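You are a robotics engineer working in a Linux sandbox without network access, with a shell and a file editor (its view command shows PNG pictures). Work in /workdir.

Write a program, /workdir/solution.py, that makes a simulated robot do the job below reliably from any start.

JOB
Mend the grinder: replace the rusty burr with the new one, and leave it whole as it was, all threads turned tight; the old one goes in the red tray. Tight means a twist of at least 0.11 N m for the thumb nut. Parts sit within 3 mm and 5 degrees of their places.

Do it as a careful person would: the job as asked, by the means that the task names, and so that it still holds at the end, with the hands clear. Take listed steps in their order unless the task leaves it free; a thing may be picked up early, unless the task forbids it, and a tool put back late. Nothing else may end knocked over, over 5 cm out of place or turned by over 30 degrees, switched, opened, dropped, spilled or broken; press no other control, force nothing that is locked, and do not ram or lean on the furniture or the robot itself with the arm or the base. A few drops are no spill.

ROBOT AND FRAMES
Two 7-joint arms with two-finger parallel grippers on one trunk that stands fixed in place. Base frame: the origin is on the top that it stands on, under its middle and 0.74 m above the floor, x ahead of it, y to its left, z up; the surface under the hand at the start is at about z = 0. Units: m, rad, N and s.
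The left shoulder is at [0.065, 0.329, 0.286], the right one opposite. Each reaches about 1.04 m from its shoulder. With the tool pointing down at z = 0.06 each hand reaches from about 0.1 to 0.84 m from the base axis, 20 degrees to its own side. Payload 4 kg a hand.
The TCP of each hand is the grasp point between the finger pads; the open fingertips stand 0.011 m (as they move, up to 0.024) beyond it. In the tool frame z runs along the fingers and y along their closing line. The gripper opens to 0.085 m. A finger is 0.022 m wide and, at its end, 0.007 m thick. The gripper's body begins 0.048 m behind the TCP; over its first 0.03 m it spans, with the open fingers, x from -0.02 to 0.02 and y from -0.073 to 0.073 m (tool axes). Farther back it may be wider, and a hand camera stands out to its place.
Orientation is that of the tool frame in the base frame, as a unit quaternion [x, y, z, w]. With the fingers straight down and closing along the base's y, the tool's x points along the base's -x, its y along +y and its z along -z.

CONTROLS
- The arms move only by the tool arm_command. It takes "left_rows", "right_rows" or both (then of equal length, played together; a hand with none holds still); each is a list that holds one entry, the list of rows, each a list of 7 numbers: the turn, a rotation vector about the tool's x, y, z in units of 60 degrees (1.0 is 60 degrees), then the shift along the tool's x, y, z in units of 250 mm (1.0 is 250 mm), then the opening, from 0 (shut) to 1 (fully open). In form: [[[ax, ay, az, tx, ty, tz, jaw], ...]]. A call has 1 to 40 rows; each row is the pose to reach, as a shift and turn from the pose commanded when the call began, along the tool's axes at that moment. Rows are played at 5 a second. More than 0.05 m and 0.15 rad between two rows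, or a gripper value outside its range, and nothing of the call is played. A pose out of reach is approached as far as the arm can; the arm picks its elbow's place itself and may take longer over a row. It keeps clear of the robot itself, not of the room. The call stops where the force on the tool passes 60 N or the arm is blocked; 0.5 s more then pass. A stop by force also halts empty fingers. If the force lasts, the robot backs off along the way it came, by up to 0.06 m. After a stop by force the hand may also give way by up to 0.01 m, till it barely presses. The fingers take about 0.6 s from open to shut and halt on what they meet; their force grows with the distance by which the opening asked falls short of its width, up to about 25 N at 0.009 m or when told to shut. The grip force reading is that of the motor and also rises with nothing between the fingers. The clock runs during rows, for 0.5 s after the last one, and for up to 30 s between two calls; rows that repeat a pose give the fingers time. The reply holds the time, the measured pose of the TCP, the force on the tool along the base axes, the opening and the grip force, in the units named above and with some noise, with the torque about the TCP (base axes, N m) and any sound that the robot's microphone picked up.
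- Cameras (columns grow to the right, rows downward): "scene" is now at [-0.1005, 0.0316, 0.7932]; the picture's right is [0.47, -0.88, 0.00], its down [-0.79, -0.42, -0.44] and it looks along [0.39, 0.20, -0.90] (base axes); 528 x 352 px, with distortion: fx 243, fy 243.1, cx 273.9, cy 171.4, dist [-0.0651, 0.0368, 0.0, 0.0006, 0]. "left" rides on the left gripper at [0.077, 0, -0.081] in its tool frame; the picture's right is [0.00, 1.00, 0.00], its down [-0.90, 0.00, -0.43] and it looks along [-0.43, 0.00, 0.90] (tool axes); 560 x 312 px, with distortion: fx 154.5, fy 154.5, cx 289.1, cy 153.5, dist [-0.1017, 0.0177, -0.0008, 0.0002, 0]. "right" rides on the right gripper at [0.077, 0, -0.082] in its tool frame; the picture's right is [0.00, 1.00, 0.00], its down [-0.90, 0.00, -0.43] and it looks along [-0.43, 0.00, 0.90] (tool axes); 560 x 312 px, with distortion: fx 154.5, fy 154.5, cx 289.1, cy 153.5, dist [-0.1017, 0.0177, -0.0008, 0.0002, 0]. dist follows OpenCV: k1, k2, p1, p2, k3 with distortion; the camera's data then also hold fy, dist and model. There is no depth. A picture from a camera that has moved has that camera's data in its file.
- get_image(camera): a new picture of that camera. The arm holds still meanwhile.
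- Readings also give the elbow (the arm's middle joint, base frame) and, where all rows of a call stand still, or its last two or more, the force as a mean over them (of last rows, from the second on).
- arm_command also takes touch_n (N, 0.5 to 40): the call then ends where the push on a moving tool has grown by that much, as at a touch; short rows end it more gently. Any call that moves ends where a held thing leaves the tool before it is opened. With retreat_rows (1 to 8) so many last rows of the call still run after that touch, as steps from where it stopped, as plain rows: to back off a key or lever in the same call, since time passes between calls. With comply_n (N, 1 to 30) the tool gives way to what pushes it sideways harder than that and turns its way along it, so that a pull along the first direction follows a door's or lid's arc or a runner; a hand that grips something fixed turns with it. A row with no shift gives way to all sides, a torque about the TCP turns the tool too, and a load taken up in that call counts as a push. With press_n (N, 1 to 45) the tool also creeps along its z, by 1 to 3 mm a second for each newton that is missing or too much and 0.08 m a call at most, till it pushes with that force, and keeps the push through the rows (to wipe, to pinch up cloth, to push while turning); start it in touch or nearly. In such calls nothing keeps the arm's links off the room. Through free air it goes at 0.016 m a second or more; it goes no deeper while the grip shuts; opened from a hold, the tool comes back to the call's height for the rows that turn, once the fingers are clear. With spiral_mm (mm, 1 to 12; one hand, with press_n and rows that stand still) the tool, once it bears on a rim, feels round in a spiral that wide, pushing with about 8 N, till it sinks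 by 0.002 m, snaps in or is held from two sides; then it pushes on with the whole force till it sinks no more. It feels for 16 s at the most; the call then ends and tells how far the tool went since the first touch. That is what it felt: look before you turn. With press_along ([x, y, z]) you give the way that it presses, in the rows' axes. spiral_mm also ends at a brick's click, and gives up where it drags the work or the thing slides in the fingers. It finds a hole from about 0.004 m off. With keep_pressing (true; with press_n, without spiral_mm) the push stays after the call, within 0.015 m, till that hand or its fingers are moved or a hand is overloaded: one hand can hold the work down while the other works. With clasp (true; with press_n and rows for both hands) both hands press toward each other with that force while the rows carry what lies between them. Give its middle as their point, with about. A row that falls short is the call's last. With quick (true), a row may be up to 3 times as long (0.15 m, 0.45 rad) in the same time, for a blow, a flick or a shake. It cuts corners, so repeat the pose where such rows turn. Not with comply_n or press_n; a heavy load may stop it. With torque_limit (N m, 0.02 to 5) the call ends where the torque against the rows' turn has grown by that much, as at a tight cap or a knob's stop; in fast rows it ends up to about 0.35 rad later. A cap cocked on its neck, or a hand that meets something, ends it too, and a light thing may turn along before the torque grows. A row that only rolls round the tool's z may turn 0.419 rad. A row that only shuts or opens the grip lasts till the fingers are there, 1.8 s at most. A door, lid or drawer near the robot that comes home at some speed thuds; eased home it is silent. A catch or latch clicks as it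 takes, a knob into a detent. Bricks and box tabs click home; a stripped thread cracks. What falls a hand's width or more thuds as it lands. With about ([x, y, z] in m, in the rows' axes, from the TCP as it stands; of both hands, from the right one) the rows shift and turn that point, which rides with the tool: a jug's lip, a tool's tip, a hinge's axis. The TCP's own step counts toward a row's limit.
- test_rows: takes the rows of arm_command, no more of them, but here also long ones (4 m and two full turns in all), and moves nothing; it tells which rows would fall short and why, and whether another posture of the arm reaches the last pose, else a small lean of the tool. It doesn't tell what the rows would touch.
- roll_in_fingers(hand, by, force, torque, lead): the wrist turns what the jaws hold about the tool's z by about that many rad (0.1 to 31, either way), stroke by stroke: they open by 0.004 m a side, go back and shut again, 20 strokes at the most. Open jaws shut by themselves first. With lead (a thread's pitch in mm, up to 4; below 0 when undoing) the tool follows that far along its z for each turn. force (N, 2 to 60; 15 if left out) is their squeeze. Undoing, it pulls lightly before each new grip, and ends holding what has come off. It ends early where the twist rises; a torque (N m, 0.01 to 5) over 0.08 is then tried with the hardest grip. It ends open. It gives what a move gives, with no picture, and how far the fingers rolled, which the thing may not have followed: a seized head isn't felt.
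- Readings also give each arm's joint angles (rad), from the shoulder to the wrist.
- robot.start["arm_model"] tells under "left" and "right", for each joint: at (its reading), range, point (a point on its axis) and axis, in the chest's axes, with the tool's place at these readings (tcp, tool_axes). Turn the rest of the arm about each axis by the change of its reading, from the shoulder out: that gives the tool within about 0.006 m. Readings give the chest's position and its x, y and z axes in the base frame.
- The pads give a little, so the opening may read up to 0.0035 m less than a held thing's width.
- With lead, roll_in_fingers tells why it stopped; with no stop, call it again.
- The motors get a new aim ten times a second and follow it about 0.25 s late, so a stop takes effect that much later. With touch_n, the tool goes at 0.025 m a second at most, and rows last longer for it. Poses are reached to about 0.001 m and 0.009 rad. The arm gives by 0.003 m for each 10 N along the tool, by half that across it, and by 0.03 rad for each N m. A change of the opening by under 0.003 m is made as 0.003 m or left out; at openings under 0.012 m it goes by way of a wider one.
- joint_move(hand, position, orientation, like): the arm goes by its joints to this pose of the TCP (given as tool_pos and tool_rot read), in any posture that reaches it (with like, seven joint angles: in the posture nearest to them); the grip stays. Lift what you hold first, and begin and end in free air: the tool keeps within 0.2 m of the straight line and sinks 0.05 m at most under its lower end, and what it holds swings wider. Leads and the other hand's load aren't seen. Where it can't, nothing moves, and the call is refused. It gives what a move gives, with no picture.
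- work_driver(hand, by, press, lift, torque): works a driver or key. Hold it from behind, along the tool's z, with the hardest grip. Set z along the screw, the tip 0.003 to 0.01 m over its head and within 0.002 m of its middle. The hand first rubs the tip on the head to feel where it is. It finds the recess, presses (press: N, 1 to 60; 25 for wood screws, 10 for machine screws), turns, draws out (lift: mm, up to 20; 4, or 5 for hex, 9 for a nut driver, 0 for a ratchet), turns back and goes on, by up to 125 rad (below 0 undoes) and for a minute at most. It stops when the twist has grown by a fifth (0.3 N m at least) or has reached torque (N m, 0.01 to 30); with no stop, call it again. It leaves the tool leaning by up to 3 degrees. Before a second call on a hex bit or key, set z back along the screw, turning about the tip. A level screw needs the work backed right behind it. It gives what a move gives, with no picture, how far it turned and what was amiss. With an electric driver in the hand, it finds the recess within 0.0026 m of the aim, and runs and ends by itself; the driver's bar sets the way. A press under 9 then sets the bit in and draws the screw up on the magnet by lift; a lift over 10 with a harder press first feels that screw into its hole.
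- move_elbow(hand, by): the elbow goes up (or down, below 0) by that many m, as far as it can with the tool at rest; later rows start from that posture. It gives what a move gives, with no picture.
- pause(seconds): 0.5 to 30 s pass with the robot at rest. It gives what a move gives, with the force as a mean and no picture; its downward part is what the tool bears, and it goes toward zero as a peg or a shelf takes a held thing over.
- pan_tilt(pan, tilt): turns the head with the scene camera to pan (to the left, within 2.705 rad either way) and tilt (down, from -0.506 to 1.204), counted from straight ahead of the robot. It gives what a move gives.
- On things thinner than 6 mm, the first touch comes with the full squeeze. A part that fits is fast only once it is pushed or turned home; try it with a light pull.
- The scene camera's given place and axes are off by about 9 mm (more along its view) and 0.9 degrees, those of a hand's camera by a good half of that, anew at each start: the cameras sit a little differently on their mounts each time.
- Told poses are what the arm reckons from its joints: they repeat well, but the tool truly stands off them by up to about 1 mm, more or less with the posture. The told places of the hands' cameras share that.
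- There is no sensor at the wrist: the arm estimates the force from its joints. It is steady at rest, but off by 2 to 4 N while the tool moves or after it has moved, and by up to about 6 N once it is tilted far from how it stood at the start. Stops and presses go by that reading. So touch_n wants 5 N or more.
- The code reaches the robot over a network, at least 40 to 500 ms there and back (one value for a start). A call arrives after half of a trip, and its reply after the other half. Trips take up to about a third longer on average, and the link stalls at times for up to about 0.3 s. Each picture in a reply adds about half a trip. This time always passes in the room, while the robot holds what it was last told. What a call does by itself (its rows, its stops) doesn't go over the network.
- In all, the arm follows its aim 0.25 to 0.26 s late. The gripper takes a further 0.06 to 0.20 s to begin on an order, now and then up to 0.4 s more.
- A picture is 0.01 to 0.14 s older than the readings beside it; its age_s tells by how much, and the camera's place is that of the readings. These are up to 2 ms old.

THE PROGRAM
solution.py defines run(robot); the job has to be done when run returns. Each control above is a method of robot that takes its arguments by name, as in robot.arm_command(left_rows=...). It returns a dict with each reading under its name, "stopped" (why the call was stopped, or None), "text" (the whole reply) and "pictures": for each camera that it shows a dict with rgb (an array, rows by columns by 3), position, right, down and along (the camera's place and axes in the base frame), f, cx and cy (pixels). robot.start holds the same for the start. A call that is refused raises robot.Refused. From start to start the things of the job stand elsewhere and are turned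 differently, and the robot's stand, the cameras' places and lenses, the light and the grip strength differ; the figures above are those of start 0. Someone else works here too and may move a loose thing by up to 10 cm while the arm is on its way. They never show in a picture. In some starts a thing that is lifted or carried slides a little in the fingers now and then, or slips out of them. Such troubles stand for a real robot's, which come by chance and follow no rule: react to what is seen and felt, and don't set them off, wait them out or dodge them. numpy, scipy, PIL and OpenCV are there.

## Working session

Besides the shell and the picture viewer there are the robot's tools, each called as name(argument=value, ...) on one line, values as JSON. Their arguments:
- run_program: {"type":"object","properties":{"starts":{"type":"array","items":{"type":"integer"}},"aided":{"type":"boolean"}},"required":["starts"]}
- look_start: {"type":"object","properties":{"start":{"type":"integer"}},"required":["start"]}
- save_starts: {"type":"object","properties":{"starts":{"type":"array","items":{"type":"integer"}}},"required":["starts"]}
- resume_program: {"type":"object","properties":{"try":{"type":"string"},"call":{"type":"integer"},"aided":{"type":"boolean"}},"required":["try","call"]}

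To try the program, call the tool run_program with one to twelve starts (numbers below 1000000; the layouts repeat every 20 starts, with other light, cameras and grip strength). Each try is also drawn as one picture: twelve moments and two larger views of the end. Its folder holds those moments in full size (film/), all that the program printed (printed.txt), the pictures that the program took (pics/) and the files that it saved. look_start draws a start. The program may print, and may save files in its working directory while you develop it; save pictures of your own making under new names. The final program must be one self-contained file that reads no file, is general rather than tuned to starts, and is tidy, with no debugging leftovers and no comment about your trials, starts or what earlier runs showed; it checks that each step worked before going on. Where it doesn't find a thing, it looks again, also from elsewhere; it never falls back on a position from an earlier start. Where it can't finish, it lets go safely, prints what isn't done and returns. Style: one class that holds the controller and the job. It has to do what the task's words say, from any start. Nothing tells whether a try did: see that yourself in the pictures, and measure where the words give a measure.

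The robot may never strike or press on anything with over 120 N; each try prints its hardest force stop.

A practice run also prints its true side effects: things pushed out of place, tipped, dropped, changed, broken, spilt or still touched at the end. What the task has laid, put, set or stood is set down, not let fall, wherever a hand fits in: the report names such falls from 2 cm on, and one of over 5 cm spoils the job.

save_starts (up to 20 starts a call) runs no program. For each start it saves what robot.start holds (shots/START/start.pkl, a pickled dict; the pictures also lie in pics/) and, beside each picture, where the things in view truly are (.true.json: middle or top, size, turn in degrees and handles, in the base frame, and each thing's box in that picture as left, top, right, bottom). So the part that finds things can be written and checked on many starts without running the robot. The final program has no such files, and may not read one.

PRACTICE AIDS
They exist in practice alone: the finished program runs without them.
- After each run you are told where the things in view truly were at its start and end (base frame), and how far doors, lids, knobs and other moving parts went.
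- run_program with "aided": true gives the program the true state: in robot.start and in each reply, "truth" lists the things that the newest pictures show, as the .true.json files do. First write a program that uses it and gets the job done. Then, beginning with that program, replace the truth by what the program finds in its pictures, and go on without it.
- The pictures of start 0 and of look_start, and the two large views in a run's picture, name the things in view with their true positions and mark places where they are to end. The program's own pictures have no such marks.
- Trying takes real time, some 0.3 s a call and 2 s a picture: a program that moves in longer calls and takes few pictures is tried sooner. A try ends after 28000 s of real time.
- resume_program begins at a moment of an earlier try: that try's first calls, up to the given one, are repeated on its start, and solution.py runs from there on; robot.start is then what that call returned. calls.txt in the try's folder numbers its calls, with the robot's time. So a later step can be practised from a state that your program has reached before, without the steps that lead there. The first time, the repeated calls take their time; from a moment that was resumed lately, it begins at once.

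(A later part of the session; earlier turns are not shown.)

```bash
cd /workdir; sed -n 601,880p main.py
```

```text
        start = self.here
        path = np.linspace(start, np.r_[start[:3], yaw, 0.0], int(abs(yaw - start[3]) / ROLL_STEP) + 2)[1:]
        yaws = path[:max(self.poised(path, sway=1.5), 1), 3]
        if point is None:
            point = start[:3] + UP * pitch * (yaws[-1] - start[3]) / math.tau
        shifts = np.zeros((len(yaws) + 1, 3))
        shifts[-1] = (point - start[:3]) @ self.axes
        turns = (start[3] - np.r_[yaws, yaws[-1]])[:, None] * UP
        self.play(turns, shifts, np.r_[point, yaws[-1], 0.0], **options)
        return self.here[3] - start[3]

    def set_jaws(self, opening):
        self.opening, self.held = opening, None
        self.play([np.zeros(3)], [np.zeros(3)], self.here)

    def joint_move(self, hand, tcp, axes, like):
        try:
            self.reading = self.robot.joint_move(
                hand=hand, position=tcp.tolist(), like=np.asarray(like, float).tolist(),
                orientation=Rotation.from_matrix(axes).as_quat().tolist())
        except self.robot.Refused:
            return False
        return not self.reading["stopped"]

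    def take_up(self, hand):
        """Makes a hand the working one."""
        self.hand = hand
        tcp = self.tool_pose(hand, self.reading)[0]
        self.take_stock(self.reading, yaw=float(self.easy_yaw(tcp)))

    def stow(self, hand):
        """Stands an arm upright and then leans it back, out of the other's way."""
        for tilt in (0.0, -0.45):
            angles = np.r_[0, tilt, 0, 0.7, 0, 1.2, self.reading[f"{hand}_joint angles"][6]]
            points, _, axes = self.chain(self.arms[hand], angles)
            if not self.joint_move(hand, points[7], axes, angles):
                break
        if self.tool_pose(hand, self.reading)[0][2] < 0.6:
            working = self.hand
            self.take_up(hand)
            self.move(np.r_[0.3, self.arms[hand].shoulder[1], 0.6, self.here[3], 0.0])
            self.take_up(working)

    def cruise(self, track, leeway):
        """The height at which the hand and its load clear everything along a track."""
        foot = OVER_MILL if self.on_map(self.to_leaflet, track).min() > leeway else OVER_LEAFLET
        return foot + (self.held.hold if self.held else 0.025)

    def swing_to(self, goal):
        """Goes by the joints, over everything, into the elbow-up posture above a stance."""
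        track = [self.chain(self.arms[self.hand], angles)[0][7]
                 for angles in np.linspace(self.joints, self.posture(goal)[0], 12)]
        height = self.cruise(np.array(track), 0.12) + 0.04
        high = np.r_[goal[:2], max(goal[2], height), goal[3:]]
        if self.here[2] < height - 0.005:
            self.move(self.here + rise(height - self.here[2]))
        done = self.joint_move(self.hand, high[:3], tool_axes(high), self.posture(high)[0])
        return self.take_stock(self.reading, high, high[3] if done else None)

    def route(self, goal):
        """Stances that lead up, round the robot's mast and shoulder, and down to a goal."""
        change = goal - self.here
        if norm(change[:2]) < 0.005 and norm(change[3:]) < 0.05:
            return [goal]
        count = math.ceil(max(norm(change[:2]) / 0.033, norm(change[3:]) / 0.13, 1))
        path = np.linspace(self.here, goal, count + 1)
        for centre in (np.zeros(2), self.arms[self.hand].shoulder[:2]):
            away = path[:, :2] - centre
            push = np.maximum(0.22 / norm(away) - 1, 0) * np.sin(np.linspace(0, math.pi, count + 1))
            path[:, :2] += away * (push * min(norm(change[:2]) / 0.2, 1))[:, None]
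        path[:, 2] = np.maximum(path[:, 2], self.cruise(path, 0.06))
        return [*path, goal] if path[-1, 2] > goal[2] else list(path)

    def travel(self, goal):
        """Goes to a stance over everything in between: by rows, or else by the joints."""
        swung = False
        for _ in range(4):
            path = self.steps(self.route(goal))
            if (swung or self.poised(path) == len(path)) and self.move(*path):
                return
            swung = self.swing_to(goal) or self.swing_to((self.here + goal) / 2) and self.swing_to(goal)
        raise RuntimeError(f"the {self.hand} hand can't get to {np.round(goal[:3], 2)}")

    def line_up(self, stance):
        """Comes down to a stance and trims away the sideways error."""
        self.move(stance)
        for _ in range(2):
            if norm(self.here[:2] - stance[:2]) > 0.0004:
                self.move(stance)

    def lower(self, stance):
        """Goes down gently until it gets there or touches; tells how far above it stays."""
        if not self.move(stance, touch_n=6) and self.here[2] > stance[2] + 0.007:
            self.move(stance, touch_n=7)
        return self.here[2] - stance[2]

    def feel_for_hole(self, radius=3):
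        """Presses down lightly and feels round until the held part sinks."""
        self.play(np.zeros((2, 3)), np.zeros((2, 3)), self.here, press_n=8, spiral_mm=radius,
                  press_along=(-UP @ self.axes).tolist())
        self.take_stock(self.reading)

    # ----------------------------------------------------------------- finding

    def other_views(self):
        """Pictures from further places, for what the first ones don't show."""
        for pan in (0.0, 0.7, -0.7):
            self.robot.pan_tilt(pan=pan, tilt=1.05)
            yield self.look("scene")
        for hand, arm in self.arms.items():
            self.take_up(hand)
            start = self.here.copy()
            for x, y in ((0.25, 0.9), (0.45, 0.6), (0.25, 0.4)):
                where = np.array([x, y * arm.shoulder[1]])
                self.move(self.here + rise(max(0.4 - self.here[2], 0)),
                          self.stance(where, 0.4, self.here[3], 0.4))
                yield self.look()
            self.move(start)

    def survey(self):
        """Finds the grinder and both trays, and maps the table."""
        wanted = {"grinder": MILL_MARKS, RED: TRAY_MARKS[RED], BLUE: TRAY_MARKS[BLUE]}
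        best = {key: (None, 0.55) for key in wanted}
        first = [self.develop(*item) for item in self.robot.start["pictures"].items()]
        further = self.other_views()
        while first or any(pose is None for pose, _ in best.values()):
            view = first.pop() if first else next(further, None)
            if view is None:
                raise RuntimeError("the grinder or one of the trays is nowhere to be seen")
            self.views.append(view)
            for key, marks in wanted.items():
                found = self.search(view, marks, (0.4, 0.0, 0.0), span=0.75, step=0.004)
                best[key] = max(best[key], found, key=lambda item: item[1])
        self.mill = best.pop("grinder")[0]
        self.trays = {colour: pose for colour, (pose, _) in best.items()}
        self.draw_map()

    def find_box(self, view, span=0.15):
        """The pose of the grinder's box in a view from above, or None."""
        pose, score = self.search(view, BOX_MARKS, self.mill, span=span,
                                  turns=np.radians(np.arange(-45, 45, 3)))
        return pose if score > 0.55 else None

    def locate_mill(self, part):
        """Measures the grinder from straight above; gives the heading for a part's grip and the view."""
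        for attempt in range(5):
            yaw = self.best_yaw(part, self.mill, part.seat)[0]
            self.travel(self.viewing(part, self.mill, OVER_MILL + 0.04 * max(attempt - 1, 0), yaw))
            view = self.look()
            pose = self.find_box(view, 0.15 + 0.03 * attempt)
            if pose is None:
                continue
            pose, _, quality = self.measure(view, [BOX_OUTLINE], pose)
            moved, self.mill = norm(pose[:2] - self.mill[:2]), pose
            if moved < 0.012 and quality > 0.4:
                return (yaw if part is not self.crank else self.best_yaw(part, pose, part.seat)[0]), view
        raise RuntimeError("the grinder can't be made out")

    def calibration_stances(self):
        """Views of the grinder from three headings and with a lean, as far apart as there is room."""
        yaws = self.easy_yaw(self.mill) + np.linspace(-2.3, 2.3, 24)
        upright = self.stance(self.mill, 0.215, yaws, 0.0, 0.077)
        costs = self.strain(upright) + self.crowding(upright, self.posts(self.mill))
        ways = np.exp(1j * yaws)
        total = sum(np.ix_(costs, costs, costs)) + np.abs(sum(np.ix_(ways, ways, ways))) ** 2
        low, middle, high = sorted(np.unravel_index(total.argmin(), total.shape))
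        leaning = self.stance(self.mill, 0.225, self.best_yaw(self.ring, self.mill, self.ring.seat)[0],
                              self.ring.lean, 0.035)
        return [upright[high], upright[middle], upright[low], leaning, upright[middle] + rise(0.07)]

    def calibrate(self):
        """Learns how the hand's camera truly sits, and how the grinder and its crank stand."""
        self.swing_to(self.viewing(self.nut, self.mill, OVER_LEAFLET, self.best_yaw(
            self.nut, self.mill, self.nut.seat)[0]))
        for _ in range(3):
            view = self.look()
            pose, score = self.search(view, MILL_MARKS, self.mill, span=0.2, step=0.002)
            if score > 0.55:
                self.mill = pose
            views, poses = [view], []
            for stance in self.calibration_stances():
                self.travel(stance)
                view = self.look()
                pose = self.find_box(view)
                if pose is None or norm(pose[:2] - self.mill[:2]) > 0.025:
                    break
                views.append(view)
                poses.append(self.measure(view, [BOX_OUTLINE], pose)[0])
                self.mill[2] = poses[-1][2]
            else:
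                mount, pose, misfit = self.solve_mount(views[1:], poses)
                if misfit < 0.5:
                    break
        else:
            raise RuntimeError("the grinder can't be measured")
        self.mounts[self.hand] = mount
        for view in self.views + views:
            self.remount(view, self.mounts[view.camera])
        ways = [pose + [0, 0, k * math.pi / 2] for k in range(4)]
        self.mill = max(ways, key=lambda way: sum(
            self.share(view, self.crank.marks[2], way, self.crank.seat) for view in views))
        self.views += views
        self.draw_map()

    def find_part(self, view, part, near, z, span=0.15):
        """The pose of a part that stands upright at some height, or None."""
        turns = np.radians(np.arange(-180, 180, 3)) if part is self.crank else (0.0,)
        pose, score = self.search(view, part.marks, near, z, span, turns=turns)
        if score < 0.6:
            return None
        pose, _, quality = self.measure(view, part.outlines, pose, z)
        return pose if quality > 0.4 else None

    def locate_part(self, part):
        """Measures a part that lies loose from straight above; gives the heading for its grip."""
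        higher = 0.0
        for _ in range(6):
            yaw = self.best_yaw(part, part.pose, part.z)[0]
            self.travel(self.viewing(part, self.middle(part), OVER_TABLE + higher, yaw))
            pose = self.find_part(self.look(), part, part.pose, part.z, 0.15 + higher)
            if pose is None:
                higher += 0.05
                continue
            moved, part.pose = norm(pose[:2] - part.pose[:2]), pose
            best = self.best_yaw(part, pose, part.z)[0]
            if moved < 0.012 and not higher and (part is not self.crank or abs(best - yaw) < 0.3):
                return best if part is self.crank else yaw
            higher = 0.0
        raise RuntimeError(f"the {part.name} can't be found standing upright")

    def locate_tray(self, colour, part):
        """Measures a tray from above; gives the heading at which to work in it."""
        for attempt in range(4):
            near = self.trays[colour]
            yaw = self.best_yaw(part, near, 0.0)[0]
            self.travel(self.viewing(part, near, OVER_MILL + 0.03 * attempt, yaw))
            pose, score = self.search(self.look(), TRAY_MARKS[colour], near, span=0.2, step=0.002)
            if score > 0.55:
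                self.trays[colour] = pose
                if norm(pose[:2] - near[:2]) < 0.03:
                    return yaw
        raise RuntimeError("a tray can't be made out")

    def shows_on_mill(self, view, part):
        """Whether a part is seen in its place on the spindle."""
        if part is self.crank:
            return self.share(view, part.marks[1], self.mill, part.seat) > 0.5
        if part is self.new:
            return self.share(view, self.rusty.marks[1], self.mill, part.seat) < 0.3
        return self.share(view, part.marks[0], self.mill, part.seat) > 0.5

    # ---------------------------------------------------------------- handling

    def grasp(self, part):
        """Finds a part, on the spindle or loose, and shuts the fingers on it."""
        for _ in range(4):
            self.opening = part.opening
            if part.pose is None:
                yaw, pose, over = self.locate_mill(part)[0], self.mill, OVER_MILL
            else:
                yaw, pose, over = self.locate_part(part), part.pose, OVER_TABLE
            if part is self.nut and part.pose is None and self.nut_top is None:
                self.nut_top = self.feel_nut(yaw)
            grip = self.gripping(part, pose, part.z, yaw)
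            above = self.gripping(part, pose, over, yaw)
            self.move(above)
            if self.lower(grip + rise(0.015)) < 0.002 and self.lower(grip) < 0.002:
                part.off = (self.here[:3] - grip[:3]) @ heading(yaw)
                self.set_jaws(0.0)
                if self.holds(part):
                    self.held = part
                    if part is self.crank:
                        part.turn = math.pi * round(abs(wrap(yaw - pose[2])) / math.pi)
                    return
                self.set_jaws(part.opening)
            self.move(np.r_[self.here[:2], above[2:]])
        raise RuntimeError(f"the {part.name} can't be gripped")

    def let_go(self, part, over):
        self.set_jaws(part.opening)
```

```bash
cd /workdir; sed -n 881,1130p main.py; cat dbg.py
```

```text
        self.move(np.r_[self.here[:2], over + part.hold, self.here[3:]])

    def pull_off(self, part):
        """Draws the held part straight up off the spindle."""
        clear = self.here + rise(SPINDLE_TOP + 0.004 - part.seat)
        if clear[2] > OVER_MILL + part.hold:
            clear[2] = OVER_MILL + part.hold
        if not self.move(clear, step=0.008):
            raise RuntimeError(f"the {part.name} doesn't come off the spindle")

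    def set_down(self, part, pose, z, yaw):
        """Stands the held part at a place below; tells whether it met the ground there."""
        rest = self.gripping(part, pose, z, yaw)
        self.move(rest + rise(max(self.here[2] - rest[2], OVER_TABLE)), rest + rise(0.04))
        if self.lower(rest - rise(0.008)) > 0.02:
            self.move(rest + rise(OVER_TABLE))
            return False
        part.pose, part.z = np.array(pose), z
        self.let_go(part, OVER_TABLE)
        return True

    def is_bare(self, view, part, pose):
        """Whether the table shows at a place, as far as the hand and its load let it be seen."""
        kinds = self.without_robot(view)
        foot = self.here[:3] - self.gripping(part, np.zeros(2), 0.0, self.here[3])[:3]
        for z in (-0.015, 0.015, 0.045):
            rim = self.placed(circle(part.radius + 0.004, z, x=part.middle), [*foot[:2], pose[2]], foot[2])
            cv2.fillConvexPoly(kinds, self.project(view, rim[0]).T[:, ::-1].astype(np.int32), UNSEEN)
        points = np.concatenate([self.placed(circle(k * (part.radius + 0.008), 0.0, x=part.middle), pose)[0]
                                 for k in (0.3, 0.7, 1.0)])
        return self.sample(view, ~np.isin(kinds, [TABLE, UNSEEN]), points).mean() < 0.08

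    def lay_aside(self, part):
        """Stands the held part on a bare piece of the table."""
        for _ in range(5):
            spot, yaw = self.free_spot(part)
            self.travel(self.viewing(part, spot, OVER_MILL - 0.06, yaw))
            if self.is_bare(self.look(), part, spot) and self.set_down(part, spot, 0.0, yaw):
                return
            self.blocked.append((*spot[:2], 0.03, 0.04))
        raise RuntimeError(f"there is no room for the {part.name}")

    def scrap(self, part):
        """Stands the held part in the red tray."""
        for _ in range(3):
            yaw = self.locate_tray(RED, part)
            if self.set_down(part, self.trays[RED], 0.004, yaw):
                return
        raise RuntimeError(f"the {part.name} can't be set down in the red tray")

    def put_on(self, part, seat):
        """Slides the held part down the spindle; tells whether its foot got to that height."""
        yaw = self.locate_mill(part)[0]
        self.move(self.gripping(part, self.mill, OVER_MILL, yaw))
        if part is self.nut:
            self.twist(self.stroke_range()[1])
            yaw = self.here[3]
        home = self.gripping(part, self.mill, seat, yaw)
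        self.line_up(self.gripping(part, self.mill, SPINDLE_TOP + 0.017, yaw))
        slack = 0.0025 if part is self.nut else 0.005
        aim = home - rise(0.004)
        if part in (self.ring, self.hopper):
            for nudge in [np.zeros(3), *circle(0.0012, 0, 5)[0], *circle(0.0025, 0, 8)[0]]:
                aim[:2] = home[:2] + nudge[:2]
                if nudge.any():
                    self.move(self.here + rise(0.004))
                    self.line_up(np.r_[aim[:2], self.here[2], aim[3:]])
                if self.lower(aim) < 0.004 + slack:
                    return True
            return False
        for attempt in range(4):
            if attempt and self.here[2] > home[2] + slack:
                self.feel_for_hole()
                aim[:2] = self.here[:2]
            if self.lower(aim) < 0.004 + slack:
                return True
        return False

    def build_in(self, part):
        """Puts the held part in its place on the spindle and lets go of it there."""
        if not self.put_on(part, part.seat):
            self.move(np.r_[self.here[:2], OVER_MILL + part.hold, self.here[3:]], step=0.008)
            self.lay_aside(part)
            return False
        part.pose, part.z = None, part.seat
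        self.let_go(part, OVER_MILL)
        return self.shows_on_mill(self.locate_mill(part)[1], part)

    def nut_is_free(self):
        """Tries the held nut with a light pull, and lets it back if it is on its thread."""
        start, force = self.here.copy(), self.reading[f"{self.hand}_ft_force"][2]
        for pull in (0.0025, 0.005):
            self.move(start + rise(pull))
            if (start[2] + pull - self.here[2] > 0.0012
                    or force - self.reading[f"{self.hand}_ft_force"][2] > 4):
                self.move(self.here - rise(0.0025))
                return False
        return True

    def feel_nut(self, yaw):
        """The height at which the shut fingers touch the top of the nut."""
        above = self.gripping(self.nut, self.mill, OVER_MILL, yaw)
        self.set_jaws(0.0)
        self.move(above)
        self.lower(above - rise(0.04))
        top = self.here[2]
        self.move(above)
        self.set_jaws(self.nut.opening)
        return top

    def wind_back(self, yaw):
        """Lets go of the nut on its thread and rolls round it to a heading."""
        self.set_jaws(self.nut.opening)
        grip = self.gripping(self.nut, self.mill, self.nut.z, self.stroke_range().mean())
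        path = self.steps([grip])
        if self.poised(path, sway=1.5) < len(path) or abs(self.joints[2]) > 1.4:
            self.swing_to(grip)
            self.move(np.r_[grip[:2], OVER_MILL + self.nut.hold, grip[3:]])
            self.lower(grip)
        self.twist(yaw, point=grip[:3])

    def stroke(self, yaw, **options):
        """Grips the nut and turns it toward a heading; tells the angle."""
        if not self.held:
            self.set_jaws(0.0)
            if not self.holds(self.nut):
                raise LookupError("the thumb nut isn't between the fingers")
            self.held = self.nut
        angle = self.twist(yaw, PITCH, **options)
        self.nut.z = max(self.nut.z + PITCH * angle / math.tau, self.nut.seat)
        return abs(angle)

    def unscrew(self):
        """Turns the held nut stroke by stroke until it comes off."""
        (low, high), turned = self.stroke_range(), 0.0
        while turned < MOST_TURNS * math.tau:
            turned += max(self.stroke(high), 1.0)
            if turned > 2 * math.tau and self.nut_is_free():
                return
            self.wind_back(low)
        raise RuntimeError("the thumb nut doesn't come off")

    def screw_on(self, nut):
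        """Starts the held nut on its thread and turns it tight; tells whether it is right down."""
        for _ in range(3):
            if self.put_on(nut, nut.seat + 0.0065):
                nut.z = self.here[2] - nut.hold
                self.stroke(self.stroke_range()[0], torque_limit=TIGHT)
                if not self.nut_is_free():
                    break
            self.move(np.r_[self.here[:2], OVER_MILL + nut.hold, self.here[3:]])
        else:
            self.lay_aside(nut)
            return False
        (low, high), turned, nut.pose = self.stroke_range(), 0.0, None
        while turned < MOST_TURNS * math.tau:
            self.wind_back(high)
            turned += max(self.stroke(low, torque_limit=TIGHT), 1.0)
            if self.reading["stopped"] and self.tighten():
                self.let_go(nut, OVER_MILL)
                return self.feel_nut(self.locate_mill(nut)[0]) < self.nut_top + 0.0025
        raise RuntimeError("the thumb nut doesn't get tight")

    def tighten(self):
        """Tries the nut with the full twist, twice over; tells whether it stood."""
        self.wind_back(self.stroke_range().mean() + 0.3)
        for _ in range(2):
            self.take_stock(self.robot.roll_in_fingers(
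                hand=self.hand, by=1.2, force=25, torque=TIGHT, lead=1000 * PITCH))
            if "rose to the torque" not in self.reading["text"]:
                return False
        return True

    def shift(self, part, deliver):
        """Takes a part from where it is and hands it to a step; goes after it if it slips."""
        for _ in range(5):
            try:
                self.grasp(part)
                if part is self.nut and part.pose is None:
                    self.unscrew()
                if part.pose is None:
                    self.pull_off(part)
                if deliver(part) is not False:
                    return
            except LookupError as loss:
                print(f"{loss}; looking for it")
                self.recover(part)
        raise RuntimeError(f"the {part.name} can't be brought to its place")

    def recover(self, part):
        """Finds out where a lost part has come to rest."""
        fell = np.r_[self.here[:2], self.here[3] - part.turn]
        self.let_go(part, max(OVER_MILL, self.here[2] - part.hold))
        if norm(fell[:2] - self.mill[:2]) < 0.08 and self.shows_on_mill(self.locate_mill(part)[1], part):
            part.pose, part.z = None, part.seat
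        else:
            part.pose, part.z = fell, 0.0

    # ----------------------------------------------------------------- the job

    def prepare(self):
        self.survey()
        self.choose_hand()
        self.take_up(self.hand)
        self.stow("left" if self.hand == "right" else "right")
        self.calibrate()

    def fetch_new_burr(self):
        self.locate_tray(BLUE, self.new)
        self.new.pose, self.new.z = self.trays[BLUE].copy(), 0.004
        self.shift(self.new, self.build_in)

    def withdraw(self):
        """Sets down what the hand still holds, and lifts the hand clear."""
        if self.here is None:
            return
        try:
            if self.held:
                self.lay_aside(self.held)
        except (RuntimeError, LookupError, self.robot.Refused):
            if self.held:
                self.move(np.r_[self.here[:2], self.held.hold - 0.01, self.here[3:]], touch_n=6)
        self.set_jaws(min(self.gap + 0.012, JAW_SPAN))
        self.move(self.here + rise(max(OVER_LEAFLET - self.here[2], 0)))

    def run(self):
        outer = [self.nut, self.crank, self.cover, self.hopper, self.ring]
        steps = [("find the things", self.prepare, ())]
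        steps += [(f"take off the {part.name}", self.shift, (part, self.lay_aside)) for part in outer]
        steps += [("put the rusty burr in the red tray", self.shift, (self.rusty, self.scrap)),
                  ("put in the new burr", self.fetch_new_burr, ())]
        steps += [(f"put back the {part.name}", self.shift, (part, self.build_in)) for part in outer[:0:-1]]
        steps += [("screw the thumb nut tight", self.shift, (self.nut, self.screw_on))]
        try:
            while steps:
                steps[0][1](*steps[0][2])
                steps.pop(0)
            print("The grinder is mended.")
        except (RuntimeError, self.robot.Refused) as trouble:
            print(f"Stopped: {trouble}. Not done: {'; '.join(step[0] for step in steps)}.")
        self.withdraw()


def run(robot):
    GrinderMender(robot).run()


# ======================= development wrapper =======================
import time as _time, traceback as _tb
np.set_printoptions(precision=4, suppress=True, linewidth=200)
_TN = {"thumb nut": "thumb nut", "crank": "mill crank", "cover": "hopper cover", "hopper": "mill hopper",
       "ring burr": "ring burr", "rusty burr": "rusty burr", "new burr": "new burr"}
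_LOG = open("log.txt", "w")
def _log(self, *a, loud=False):
    s = "%6.1f " % self.reading.get("time", 0) + " ".join(str(x) for x in a)
    _LOG.write(s + "\n"); _LOG.flush()
    if loud: print(s)
def _truth(self, name):
    for t in _LAST[0].get("truth") or []:
        if t["name"] == name: return t
def _fmt(x):
    if isinstance(x, Record): return getattr(x, "name", "rec")
    if isinstance(x, np.ndarray) and x.ndim > 1: return "arr"
    if isinstance(x, (tuple, list)): return "(" + ", ".join(_fmt(y) for y in x) + ")"
    if isinstance(x, (float, np.floating)): return "%.4f" % x
    if callable(x): return x.__name__
    return str(x)
def _wrap(name, post=None, pre=True):
    f = getattr(GrinderMender, name)
    def g(self, *a, **k):
        if pre: _log(self, ">", name, _fmt(a), k or "")
        r = f(self, *a, **k)
        if post: post(self, r, *a, **k)
        return r
    g.__name__ = name
    setattr(GrinderMender, name, g)
def _ret(name):
    return lambda self, r, *a, **k: _log(self, "  <", name, _fmt(r))
def _p_look(self, r, *a, **k):
    _log(self, "  look", r.camera, "here", self.here, "joints", np.round(self.joints, 2))
    if self.held:
        t = _truth(self, _TN[self.held.name])
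        if t:
            c = np.array(t["centre"]); yaw = self.here[3]; p = self.held
            foot = self.here[:3] - (p.ahead + p.off) * heading(yaw) - p.aside * heading(yaw + math.pi / 2) + p.middle * heading(yaw - p.turn)
            d = c - foot
            _log(self, "  INHAND", p.name, "ahead %.1f aside %.1f foot %.1f tilt %s gap %.4f" % (1000 * d @ heading(yaw), 1000 * d @ heading(yaw + math.pi / 2), 1000 * (t["foot_top_z"][0] - self.here[2] + p.hold), t.get("tilt"), self.gap),
                 "yawerr %.1f" % math.degrees(wrap(math.radians(t["yaw"]) - yaw + p.turn)) if p is self.crank else "")
def _p_mill(self, r, *a, **k):
    t = _truth(self, "coffee grinder")
    _log(self, "  MILL", self.mill, *(["err mm", np.round(1000 * (self.mill[:2] - t["centre"][:2]), 1), "deg %.1f" % math.degrees(wrap(self.mill[2] - math.radians(t["yaw"])))] if t else []))
def _p_part(self, r, part):
    t = _truth(self, _TN[part.name])
    _log(self, "  PART", part.name, part.pose, *(["err mm", np.round(1000 * (self.middle(part) - t["centre"][:2]), 1), "tilt", t.get("tilt"), "deg %.1f" % math.degrees(wrap(part.pose[2] - math.radians(t["yaw"])))] if t else []))
def _p_stock(self, r, reading, goal=None, yaw=None):
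    h = self.hand
    txt = reading["text"]
    extra = [l for l in txt.split("\n") if not l.startswith(("left_", "right_", "time", "chest", "head", "truth"))]
    _log(self, "    @", self.here, "ok" if r else "NO", "F", np.round(reading[h + "_ft_force"], 1), "gap %.4f" % self.gap, "q", np.round(self.joints, 2),
         "" if r or goal is None else "goal %s" % goal, reading.get("stopped") or "", " | ".join(extra)[:260] if not r else "")
_wrap("look", _p_look, pre=False)
_wrap("locate_mill", _p_mill); _wrap("calibrate", lambda s, r: (_p_mill(s, r), _log(s, "mount", s.mounts[s.hand])))
_wrap("locate_part", _p_part)
_ts = GrinderMender.take_stock
def _take_stock(self, reading, goal=None, yaw=None):
    try:
        r = _ts(self, reading, goal, yaw)
    except LookupError:
        _p_stock(self, False, reading, goal, yaw); raise
    _p_stock(self, r, reading, goal, yaw)
    if "leant" in reading["text"] or "would meet" in reading["text"]:
        _log(self, "WARN", [l for l in reading["text"].split("\n") if "leant" in l or "would meet" in l][0][:150], loud=True)
    return r
GrinderMender.take_stock = _take_stock
_po = GrinderMender.poised
def _poised(self, path, sway=0.9):
    r = _po(self, path, sway)
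    if r < len(path): _log(self, "  unpoised at", r, "of", len(path), path[r], sway)
    return r
GrinderMender.poised = _poised
for _n in ("search", "measure", "solve_mount", "shows_on_mill", "stroke_range", "free_spot", "lower", "nut_is_free", "choose_hand", "put_on", "tighten", "feel_nut", "is_bare", "joint_move"):
    _wrap(_n, _ret(_n), pre=_n in ("put_on", "tighten"))
for _n in ("grasp", "pull_off", "lay_aside", "scrap", "build_in", "unscrew", "screw_on", "recover", "feel_for_hole", "swing_to", "stow", "withdraw", "locate_tray", "set_down"):
    _wrap(_n)
_wrap("shift", lambda s, r, part, deliver: _log(s, "done", part.name, deliver.__name__))
_LAST = [{}]
class _Proxy:
    def __init__(self, robot): self._r = robot
    def __getattr__(self, k): return getattr(self._r, k)
    def get_image(self, **k):
        _LAST[0] = self._r.get_image(**k)
        return _LAST[0]
def run(robot):
    m = GrinderMender(_Proxy(robot))
    try:
        m.run()
    except Exception:
        _log(m, _tb.format_exc(), loud=True)
    _log(m, "end; cpu %.0f" % _time.process_time(), m.hand, loud=True)
```

```bash
cd /workdir; cat m1.py; cat x1.py; cat t8.py; ls runs | tail -20; ls
```

```text
from main_v2 import *
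def turned(*profile, x=0.0):
    return np.concatenate([circle(r/1000, z/1000, 20, x)[0] for r, z in profile])
ANY=tuple(range(UNSEEN))
DARK=(BLACK,WOOD)
BODY={
 'thumb nut':[(turned((13.5,5.5),(13.5,16),(7,19)),(BRASS,)),(turned((9,0),(9,5)),(BRASS,)),(turned((3,0)),DARK)],
 'crank':[(turned((9,15),(13,21),(13,27),(8,34),x=0.084),RUST),(turned((5,9),(6,15),x=0.084),RUST),(turned((12,0),(12,12)),GREY),
          (np.array([(x,y,z) for x in (0.01,0.09) for y in (-0.007,0.007) for z in (0.005,0.009)]),GREY)],
 'cover':[(turned((41,0),(45.5,6),(45.5,9)),GREY),(turned((12,9),(12,23)),GREY)],
 'hopper':[(turned((24,9),(45,37),(45,45)),(BRASS,WOOD)),(turned((24,0),(24,9)),(BRASS,WOOD))],
 'ring burr':[(turned((25.5,23)),(PALE,)),(turned((25.5,0),(25.5,23)),ANY),(turned((19.5,24)),ANY)],
 'rusty burr':[(turned((20.5,0),(20.5,2),(9,22)),RUST),(turned((9,22),(9,36)),RUST)],
 'new burr':[(turned((9,22),(9,36)),(PALE,)),(turned((20.5,0),(20.5,2),(9,22)),ANY),(turned((20.5,0)),ANY+(7,)),(turned((5.3,36)),ANY)]}
TILTS={'thumb nut':[0,90,180],'crank':[0,74,-74],'cover':[0],'hopper':[0,68,180],'ring burr':[0,90],'rusty burr':[0,109],'new burr':[0,109]}
def lying(name,tilt):
    R=rotation([math.radians(tilt),0,0]); S=[p@R.T for p,_ in BODY[name]]
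    low=min(p[:,2].min() for p in S); c=S[0].mean(0)
    return [p-[c[0],c[1],low] for p in S]
class M(GrinderMender):
    def prep(self,view):
        img=np.log(cv2.GaussianBlur(view.rgb,(0,0),0.6)+15)
        g=cv2.Sobel(img,-1,1,0)/8+1j*cv2.Sobel(img,-1,0,1)/8
        view.grain=((g*g).mean(2)/((np.abs(g)**2).mean(2)+0.03**2)).astype(np.complex64)
    def render(self,view,name,solids,pose,z):
        R=rotation(pose[2]*UP); W=[p@R.T+[pose[0],pose[1],z] for p in solids]
        P=[self.project(view,p).T[:,::-1] for p in W]
        allp=np.concatenate(P); lo=np.floor(allp.min(0)).astype(int)-4; size=np.ceil(allp.max(0)).astype(int)+5-lo
        img=np.zeros(3*size[::-1],np.uint8); cols=list(dict.fromkeys(k for _,k in BODY[name]))
        for k in np.argsort([-norm(p.mean(0)-view.eye) for p in W]):
            cv2.fillConvexPoly(img,cv2.convexHull(np.rint((P[k]-lo)*3+1).astype(np.int32)),cols.index(BODY[name][k][1])+1)
        masks=[cv2.resize((img==k+1).astype(np.float32),tuple(size),interpolation=cv2.INTER_AREA) for k in range(len(cols))]
        return lo,cols,masks
    def fit(self,view,name,solids,pose,z,slack):
        lo,cols,masks=self.render(view,name,solids,pose,z); h,w=masks[0].shape
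        if max(h,w)>200: return 0,pose,(0,0)
        def corr(img,t):
            win=cv2.getRectSubPix(img,(w+2*slack,h+2*slack),(lo[0]+(w-1)/2,lo[1]+(h-1)/2))
            return cv2.matchTemplate(win,t.astype(np.float32),cv2.TM_CCORR)
        whole=sum(masks); T=0; col=1; n=0
        for kinds,m in zip(cols,masks):
            b=cv2.GaussianBlur(m,(0,0),0.6); T=T+(cv2.Sobel(b,-1,1,0)+1j*cv2.Sobel(b,-1,0,1))**2
            if len(kinds)<UNSEEN and m.sum()>3:
                layer=view.layers[kinds]; rim=np.clip(cv2.dilate(m,np.ones((5,5)))-cv2.dilate(whole,np.ones((2,2))),0,1)
                s=corr(layer,m**2/(m**2).sum())
                if rim.sum()>3: s=s-0.5*corr(layer,rim/rim.sum())
                col=col*np.maximum(s,0.01); n+=1
        T=T/np.abs(T).sum()
        edge=np.maximum(corr(view.gr,T.real)+corr(view.gi,T.imag),0)
        col=col**(1/max(n,1))
        S=np.sqrt(edge*col); i,j=np.unravel_index(S.argmax(),S.shape)
        a=np.array([pose[0],pose[1],z+solids[0][:,2].mean()]); px=self.project(view,a)+[i-slack,j-slack]
        p=self.unproject(view,px,a[2])
        return S[i,j],np.r_[p[:2],pose[2]],(edge[i,j],col[i,j])
    def unproject(self,view,px,z):
        L=view.picture; K=np.array([[L['f'],0,L['cx']],[0,L['fy'],L['cy']],[0,0,1.]])
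        q=cv2.undistortPointsIter(np.array(px,float)[::-1].reshape(1,1,2),K,np.array(L['dist']),None,None,(3,30,1e-6))[0,0]
        r=np.r_[q,1]@view.axes; return view.eye+r*(z-view.eye[2])/r[2]
    def seeds(self,view,name,near,span,z=0):
        pts,kinds=BODY[name][0]; r=np.ptp(pts[:,0])/2; h=z+pts[:,2].mean(); step=r/5; n=int(span/step)+10
        t=np.arange(-n,n+1)*step; G=np.concatenate(np.meshgrid(near[0]+t,near[1]+t,h,indexing='ij'),2)
        L=self.sample(view,view.layers[kinds],G); D=cv2.GaussianBlur(L,(0,0),3.5)-cv2.GaussianBlur(L,(0,0),8)
        ij=np.argwhere((D==ndimage.maximum_filter(D,7))&(D>0.08))
        d=norm(G[ij[:,0],ij[:,1],:2]-near[:2]); v=D[ij[:,0],ij[:,1]]*(1-0.5*d/span)
        return [G[i,j] for i,j in ij[np.argsort(-v)][:6]]
    def sight(self,view,name,near,span,z=0):
        self.prep(view); view.gr,view.gi=view.grain.real.copy(),view.grain.imag.copy()
        view.layers={k:np.isin(view.kinds,k).astype(np.float32) for _,k in BODY[name]}
        out=[]
        for seed in self.seeds(view,name,near,span,z):
            px=self.project(view,seed)
            for tilt in TILTS[name]:
                S=lying(name,tilt); p=self.unproject(view,px,z+S[0][:,2].mean())
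                yaws=np.radians(np.arange(0,360,12)) if name=='crank' or tilt%180 else [0.]
                slack=int(2+0.4*np.ptp(S[0][:,0])/2*view.picture['f']/norm(p-view.eye))
                b=max((self.fit(view,name,S,np.r_[p[:2],y],z,slack) for y in yaws),key=lambda x:x[0])
                if len(yaws)>1: b=max((self.fit(view,name,S,b[1]+[0,0,y],z,3) for y in np.radians(np.arange(-9,10,3))),key=lambda x:x[0])
                out.append((b[0],tilt,b[1],b[2]))
        return sorted(out,key=lambda x:-x[0])
if __name__=='__main__':
    import pickle,sys,time
    from vis import load
    from multiprocessing import Pool
    TN={"thumb nut":"thumb nut","mill crank":"crank","hopper cover":"cover","mill hopper":"hopper","ring burr":"ring burr","rusty burr":"rusty burr","new burr":"new burr"}
    st=pickle.load(open('shots/0/start.pkl','rb')); cv2.setNumThreads(1)
    def job(o):
        f,t,mount=o; m=M(Record(start=st)); m.mounts['left']=mount; view=m.develop('left',load(f)); name=TN[t['name']]; c=np.array(t['centre'])
        t0=time.process_time(); R=m.sight(view,name,c+[0.04,-0.03,0],0.2); dt=time.process_time()-t0
        if not R: return '%s %s t%d NONE'%(f,name,t['tilt']),None
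        s,tilt,pose,ec=R[0]; S=lying(name,tilt); W=np.concatenate(S); 
        mid=(rotation([math.radians(tilt),0,0])@[0.0425*(name=='crank'),0,t['size'][2]/2])-(BODY[name][0][0].mean(0)@rotation([math.radians(tilt),0,0]).T)
        mid=pose[:2]+(rotation(pose[2]*UP)@mid)[:2]
        alt=[r for r in R if r[1]!=tilt and norm(r[2][:2]-pose[:2])<0.03]; oth=[r for r in R if norm(r[2][:2]-pose[:2])>=0.03]
        txt='%s %-10s h%.2f t%3d -> %4d %.2f (e%.2f c%.2f) err %3.0f | alt %s | other %s | %.1fs'%(f[14:].replace('/pics','')[:-10],name,view.eye[2],t['tilt'],tilt,s,*ec,1000*norm(mid-c[:2]),'%d %.2f'%alt[0][1::-1] if alt else '-','%.2f'%oth[0][0] if oth else '-',dt)
        lo,cols,masks=m.render(view,name,S,pose,0); h,w=masks[0].shape; k=max(h,w)+6
        im=cv2.copyMakeBorder(cv2.imread(f),300,300,300,300,0)[300+lo[1]:300+lo[1]+k,300+lo[0]:300+lo[0]+k]; sc=240/k
        im=cv2.resize((255*(im/255.)**0.7).astype(np.uint8),(240,240),interpolation=cv2.INTER_CUBIC)
        for mk in masks:
            mm=np.zeros((k,k),np.float32); mm[:h,:w]=mk; cs,_=cv2.findContours((cv2.resize(mm,(240,240),interpolation=cv2.INTER_CUBIC)>0.5).astype(np.uint8),1,1); cv2.drawContours(im,cs,-1,(255,0,255),1)
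        cv2.putText(im,'%s t%d>%d %.2f'%(f[14:].replace('/pics','')[:-10],t['tilt'],tilt,s),(2,12),0,0.42,(0,255,255),1)
        return txt,(im if t['tilt']>5 and view.eye[2]<0.25 else None)
    D=sorted(pickle.load(open('drops.pkl','rb')),key=lambda o:(o[1]['name'],o[1]['tilt']))
    with Pool(8) as p: res=p.map(job,D)
    for t,_ in res: print(t)
    ims=[i for _,i in res if i is not None]; ims+=[ims[0]*0]*(-len(ims)%7)
    cv2.imwrite('pics/m1.png',np.vstack([np.hstack(ims[i:i+7]) for i in range(0,len(ims),7)]))

# ---- drop experiment
_lay = GrinderMender.lay_aside
def _drop(self, part):
    for k in range(2):
        spot, yaw = self.free_spot(part)
        over = self.gripping(part, spot, OVER_MILL if k == 0 else 0.1, yaw)
        way = self.mill[:2] - spot[:2]; way = np.r_[way / norm(way), 0, 0, 0]
        self.travel(over + 0.06 * way)
        path = self.steps([over - 0.06 * way], 0.03)
        rows = [[0., 0., 0., *map(float, (p[:3] - self.here[:3]) @ self.axes / 0.25), (part.width + 0.006) / JAW_SPAN] for p in path]
        self.held = None; self.opening = part.width + 0.006
        self.take_stock(self.robot.arm_command(**{self.hand + "_rows": [rows]}), path[-1])
        self.opening = JAW_SPAN
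        self.move(self.viewing(self.nut, spot, 0.27, yaw))
        self.look(); t = _truth(self, _TN[part.name])
        if not t:
            _log(self, "DROP", part.name, k, "unseen", loud=True); part.pose = spot; return
        c = np.array(t["centre"])
        _log(self, "DROP", part.name, k, "tilt", t.get("tilt"), "z", t["foot_top_z"], "off %.0f" % (1000 * norm(c[:2] - spot[:2])), loud=True)
        _log(self, "TRUTH", t)
        part.pose, part.z = np.r_[c[:2] - part.middle * heading(math.radians(t["yaw"]))[:2], math.radians(t["yaw"])], 0.0
        if t.get("tilt", 0) > 5 or t["foot_top_z"][0] > 0.005:
            yaw = self.best_yaw(self.nut, part.pose, 0.0)[0]
            for st in (self.viewing(self.nut, c, 0.075, yaw), self.stance(c, 0.09, yaw, 0.5, 0.0)):
                self.travel(st); self.look()
            return
        if k == 0: self.grasp(part)
GrinderMender.lay_aside = _drop
GrinderMender.scrap = _drop
def _fetch(self):
    self.locate_tray(BLUE, self.new)
    self.new.pose, self.new.z = self.trays[BLUE].copy(), 0.004
    self.grasp(self.new); _drop(self, self.new)
    raise RuntimeError("end")
GrinderMender.fetch_new_burr = _fetch
from t7 import *
# upright close-ups: picture taken right after a DROP with tilt 0
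up=[]
for d in sorted(glob.glob('runs/021_start*')):
    pics=[f for f in sorted(glob.glob(d+'/pics/*.png')) if '/000_' not in f]
    L=open(d+'/log.txt').read().split('\n'); k=-1; cur=None; mount=np.zeros(6)
    for l in L:
        if ' mount ' in l: mount=np.array([float(x) for x in l.split('[')[1].rstrip(']').split()])
        if '  look ' in l: k+=1
        if 'TRUTH' in l: cur=ast.literal_eval(l.split('TRUTH ')[1])
        if ' PART ' in l and cur and cur['tilt']==0: up.append((pics[k],cur,mount)); cur=None
pickle.dump(out+up,open('drops.pkl','wb'))
print(len(up))
sheet([o for o in up if 'nut' in o[1]['name']][:8]+[o for o in up if 'ring' in o[1]['name']][:2]+[o for o in up if 'new' in o[1]['name']][:2],'pics/d_nut.png',4,0.03)
020_start15
020_start16
020_start17
020_start4
020_start5
020_start6
020_start7
020_start8
021_start0
021_start11
021_start12
021_start13
021_start14
021_start16
021_start17
021_start18
021_start19
021_start5
021_start8
021_start9
c1.py
col.py
crop.py
dbg.py
drops.pkl
e1.py
e10.py
e11.py
e2.py
e3.py
e4.py
e5.py
e6.py
e7.py
e8.py
e9.py
fb.py
kin.py
lib.py
log.txt
m1.py
main.py
main_v1.py
main_v2.py
mk.sh
mont.py
pics
pl.py
runs
s1.py
shots
solution.py
start0
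t1.py
t2.py
t3.py
t4.py
t5.py
t6.py
t7.py
t8.py
tab.py
tab.txt
vis.py
x1.py
```

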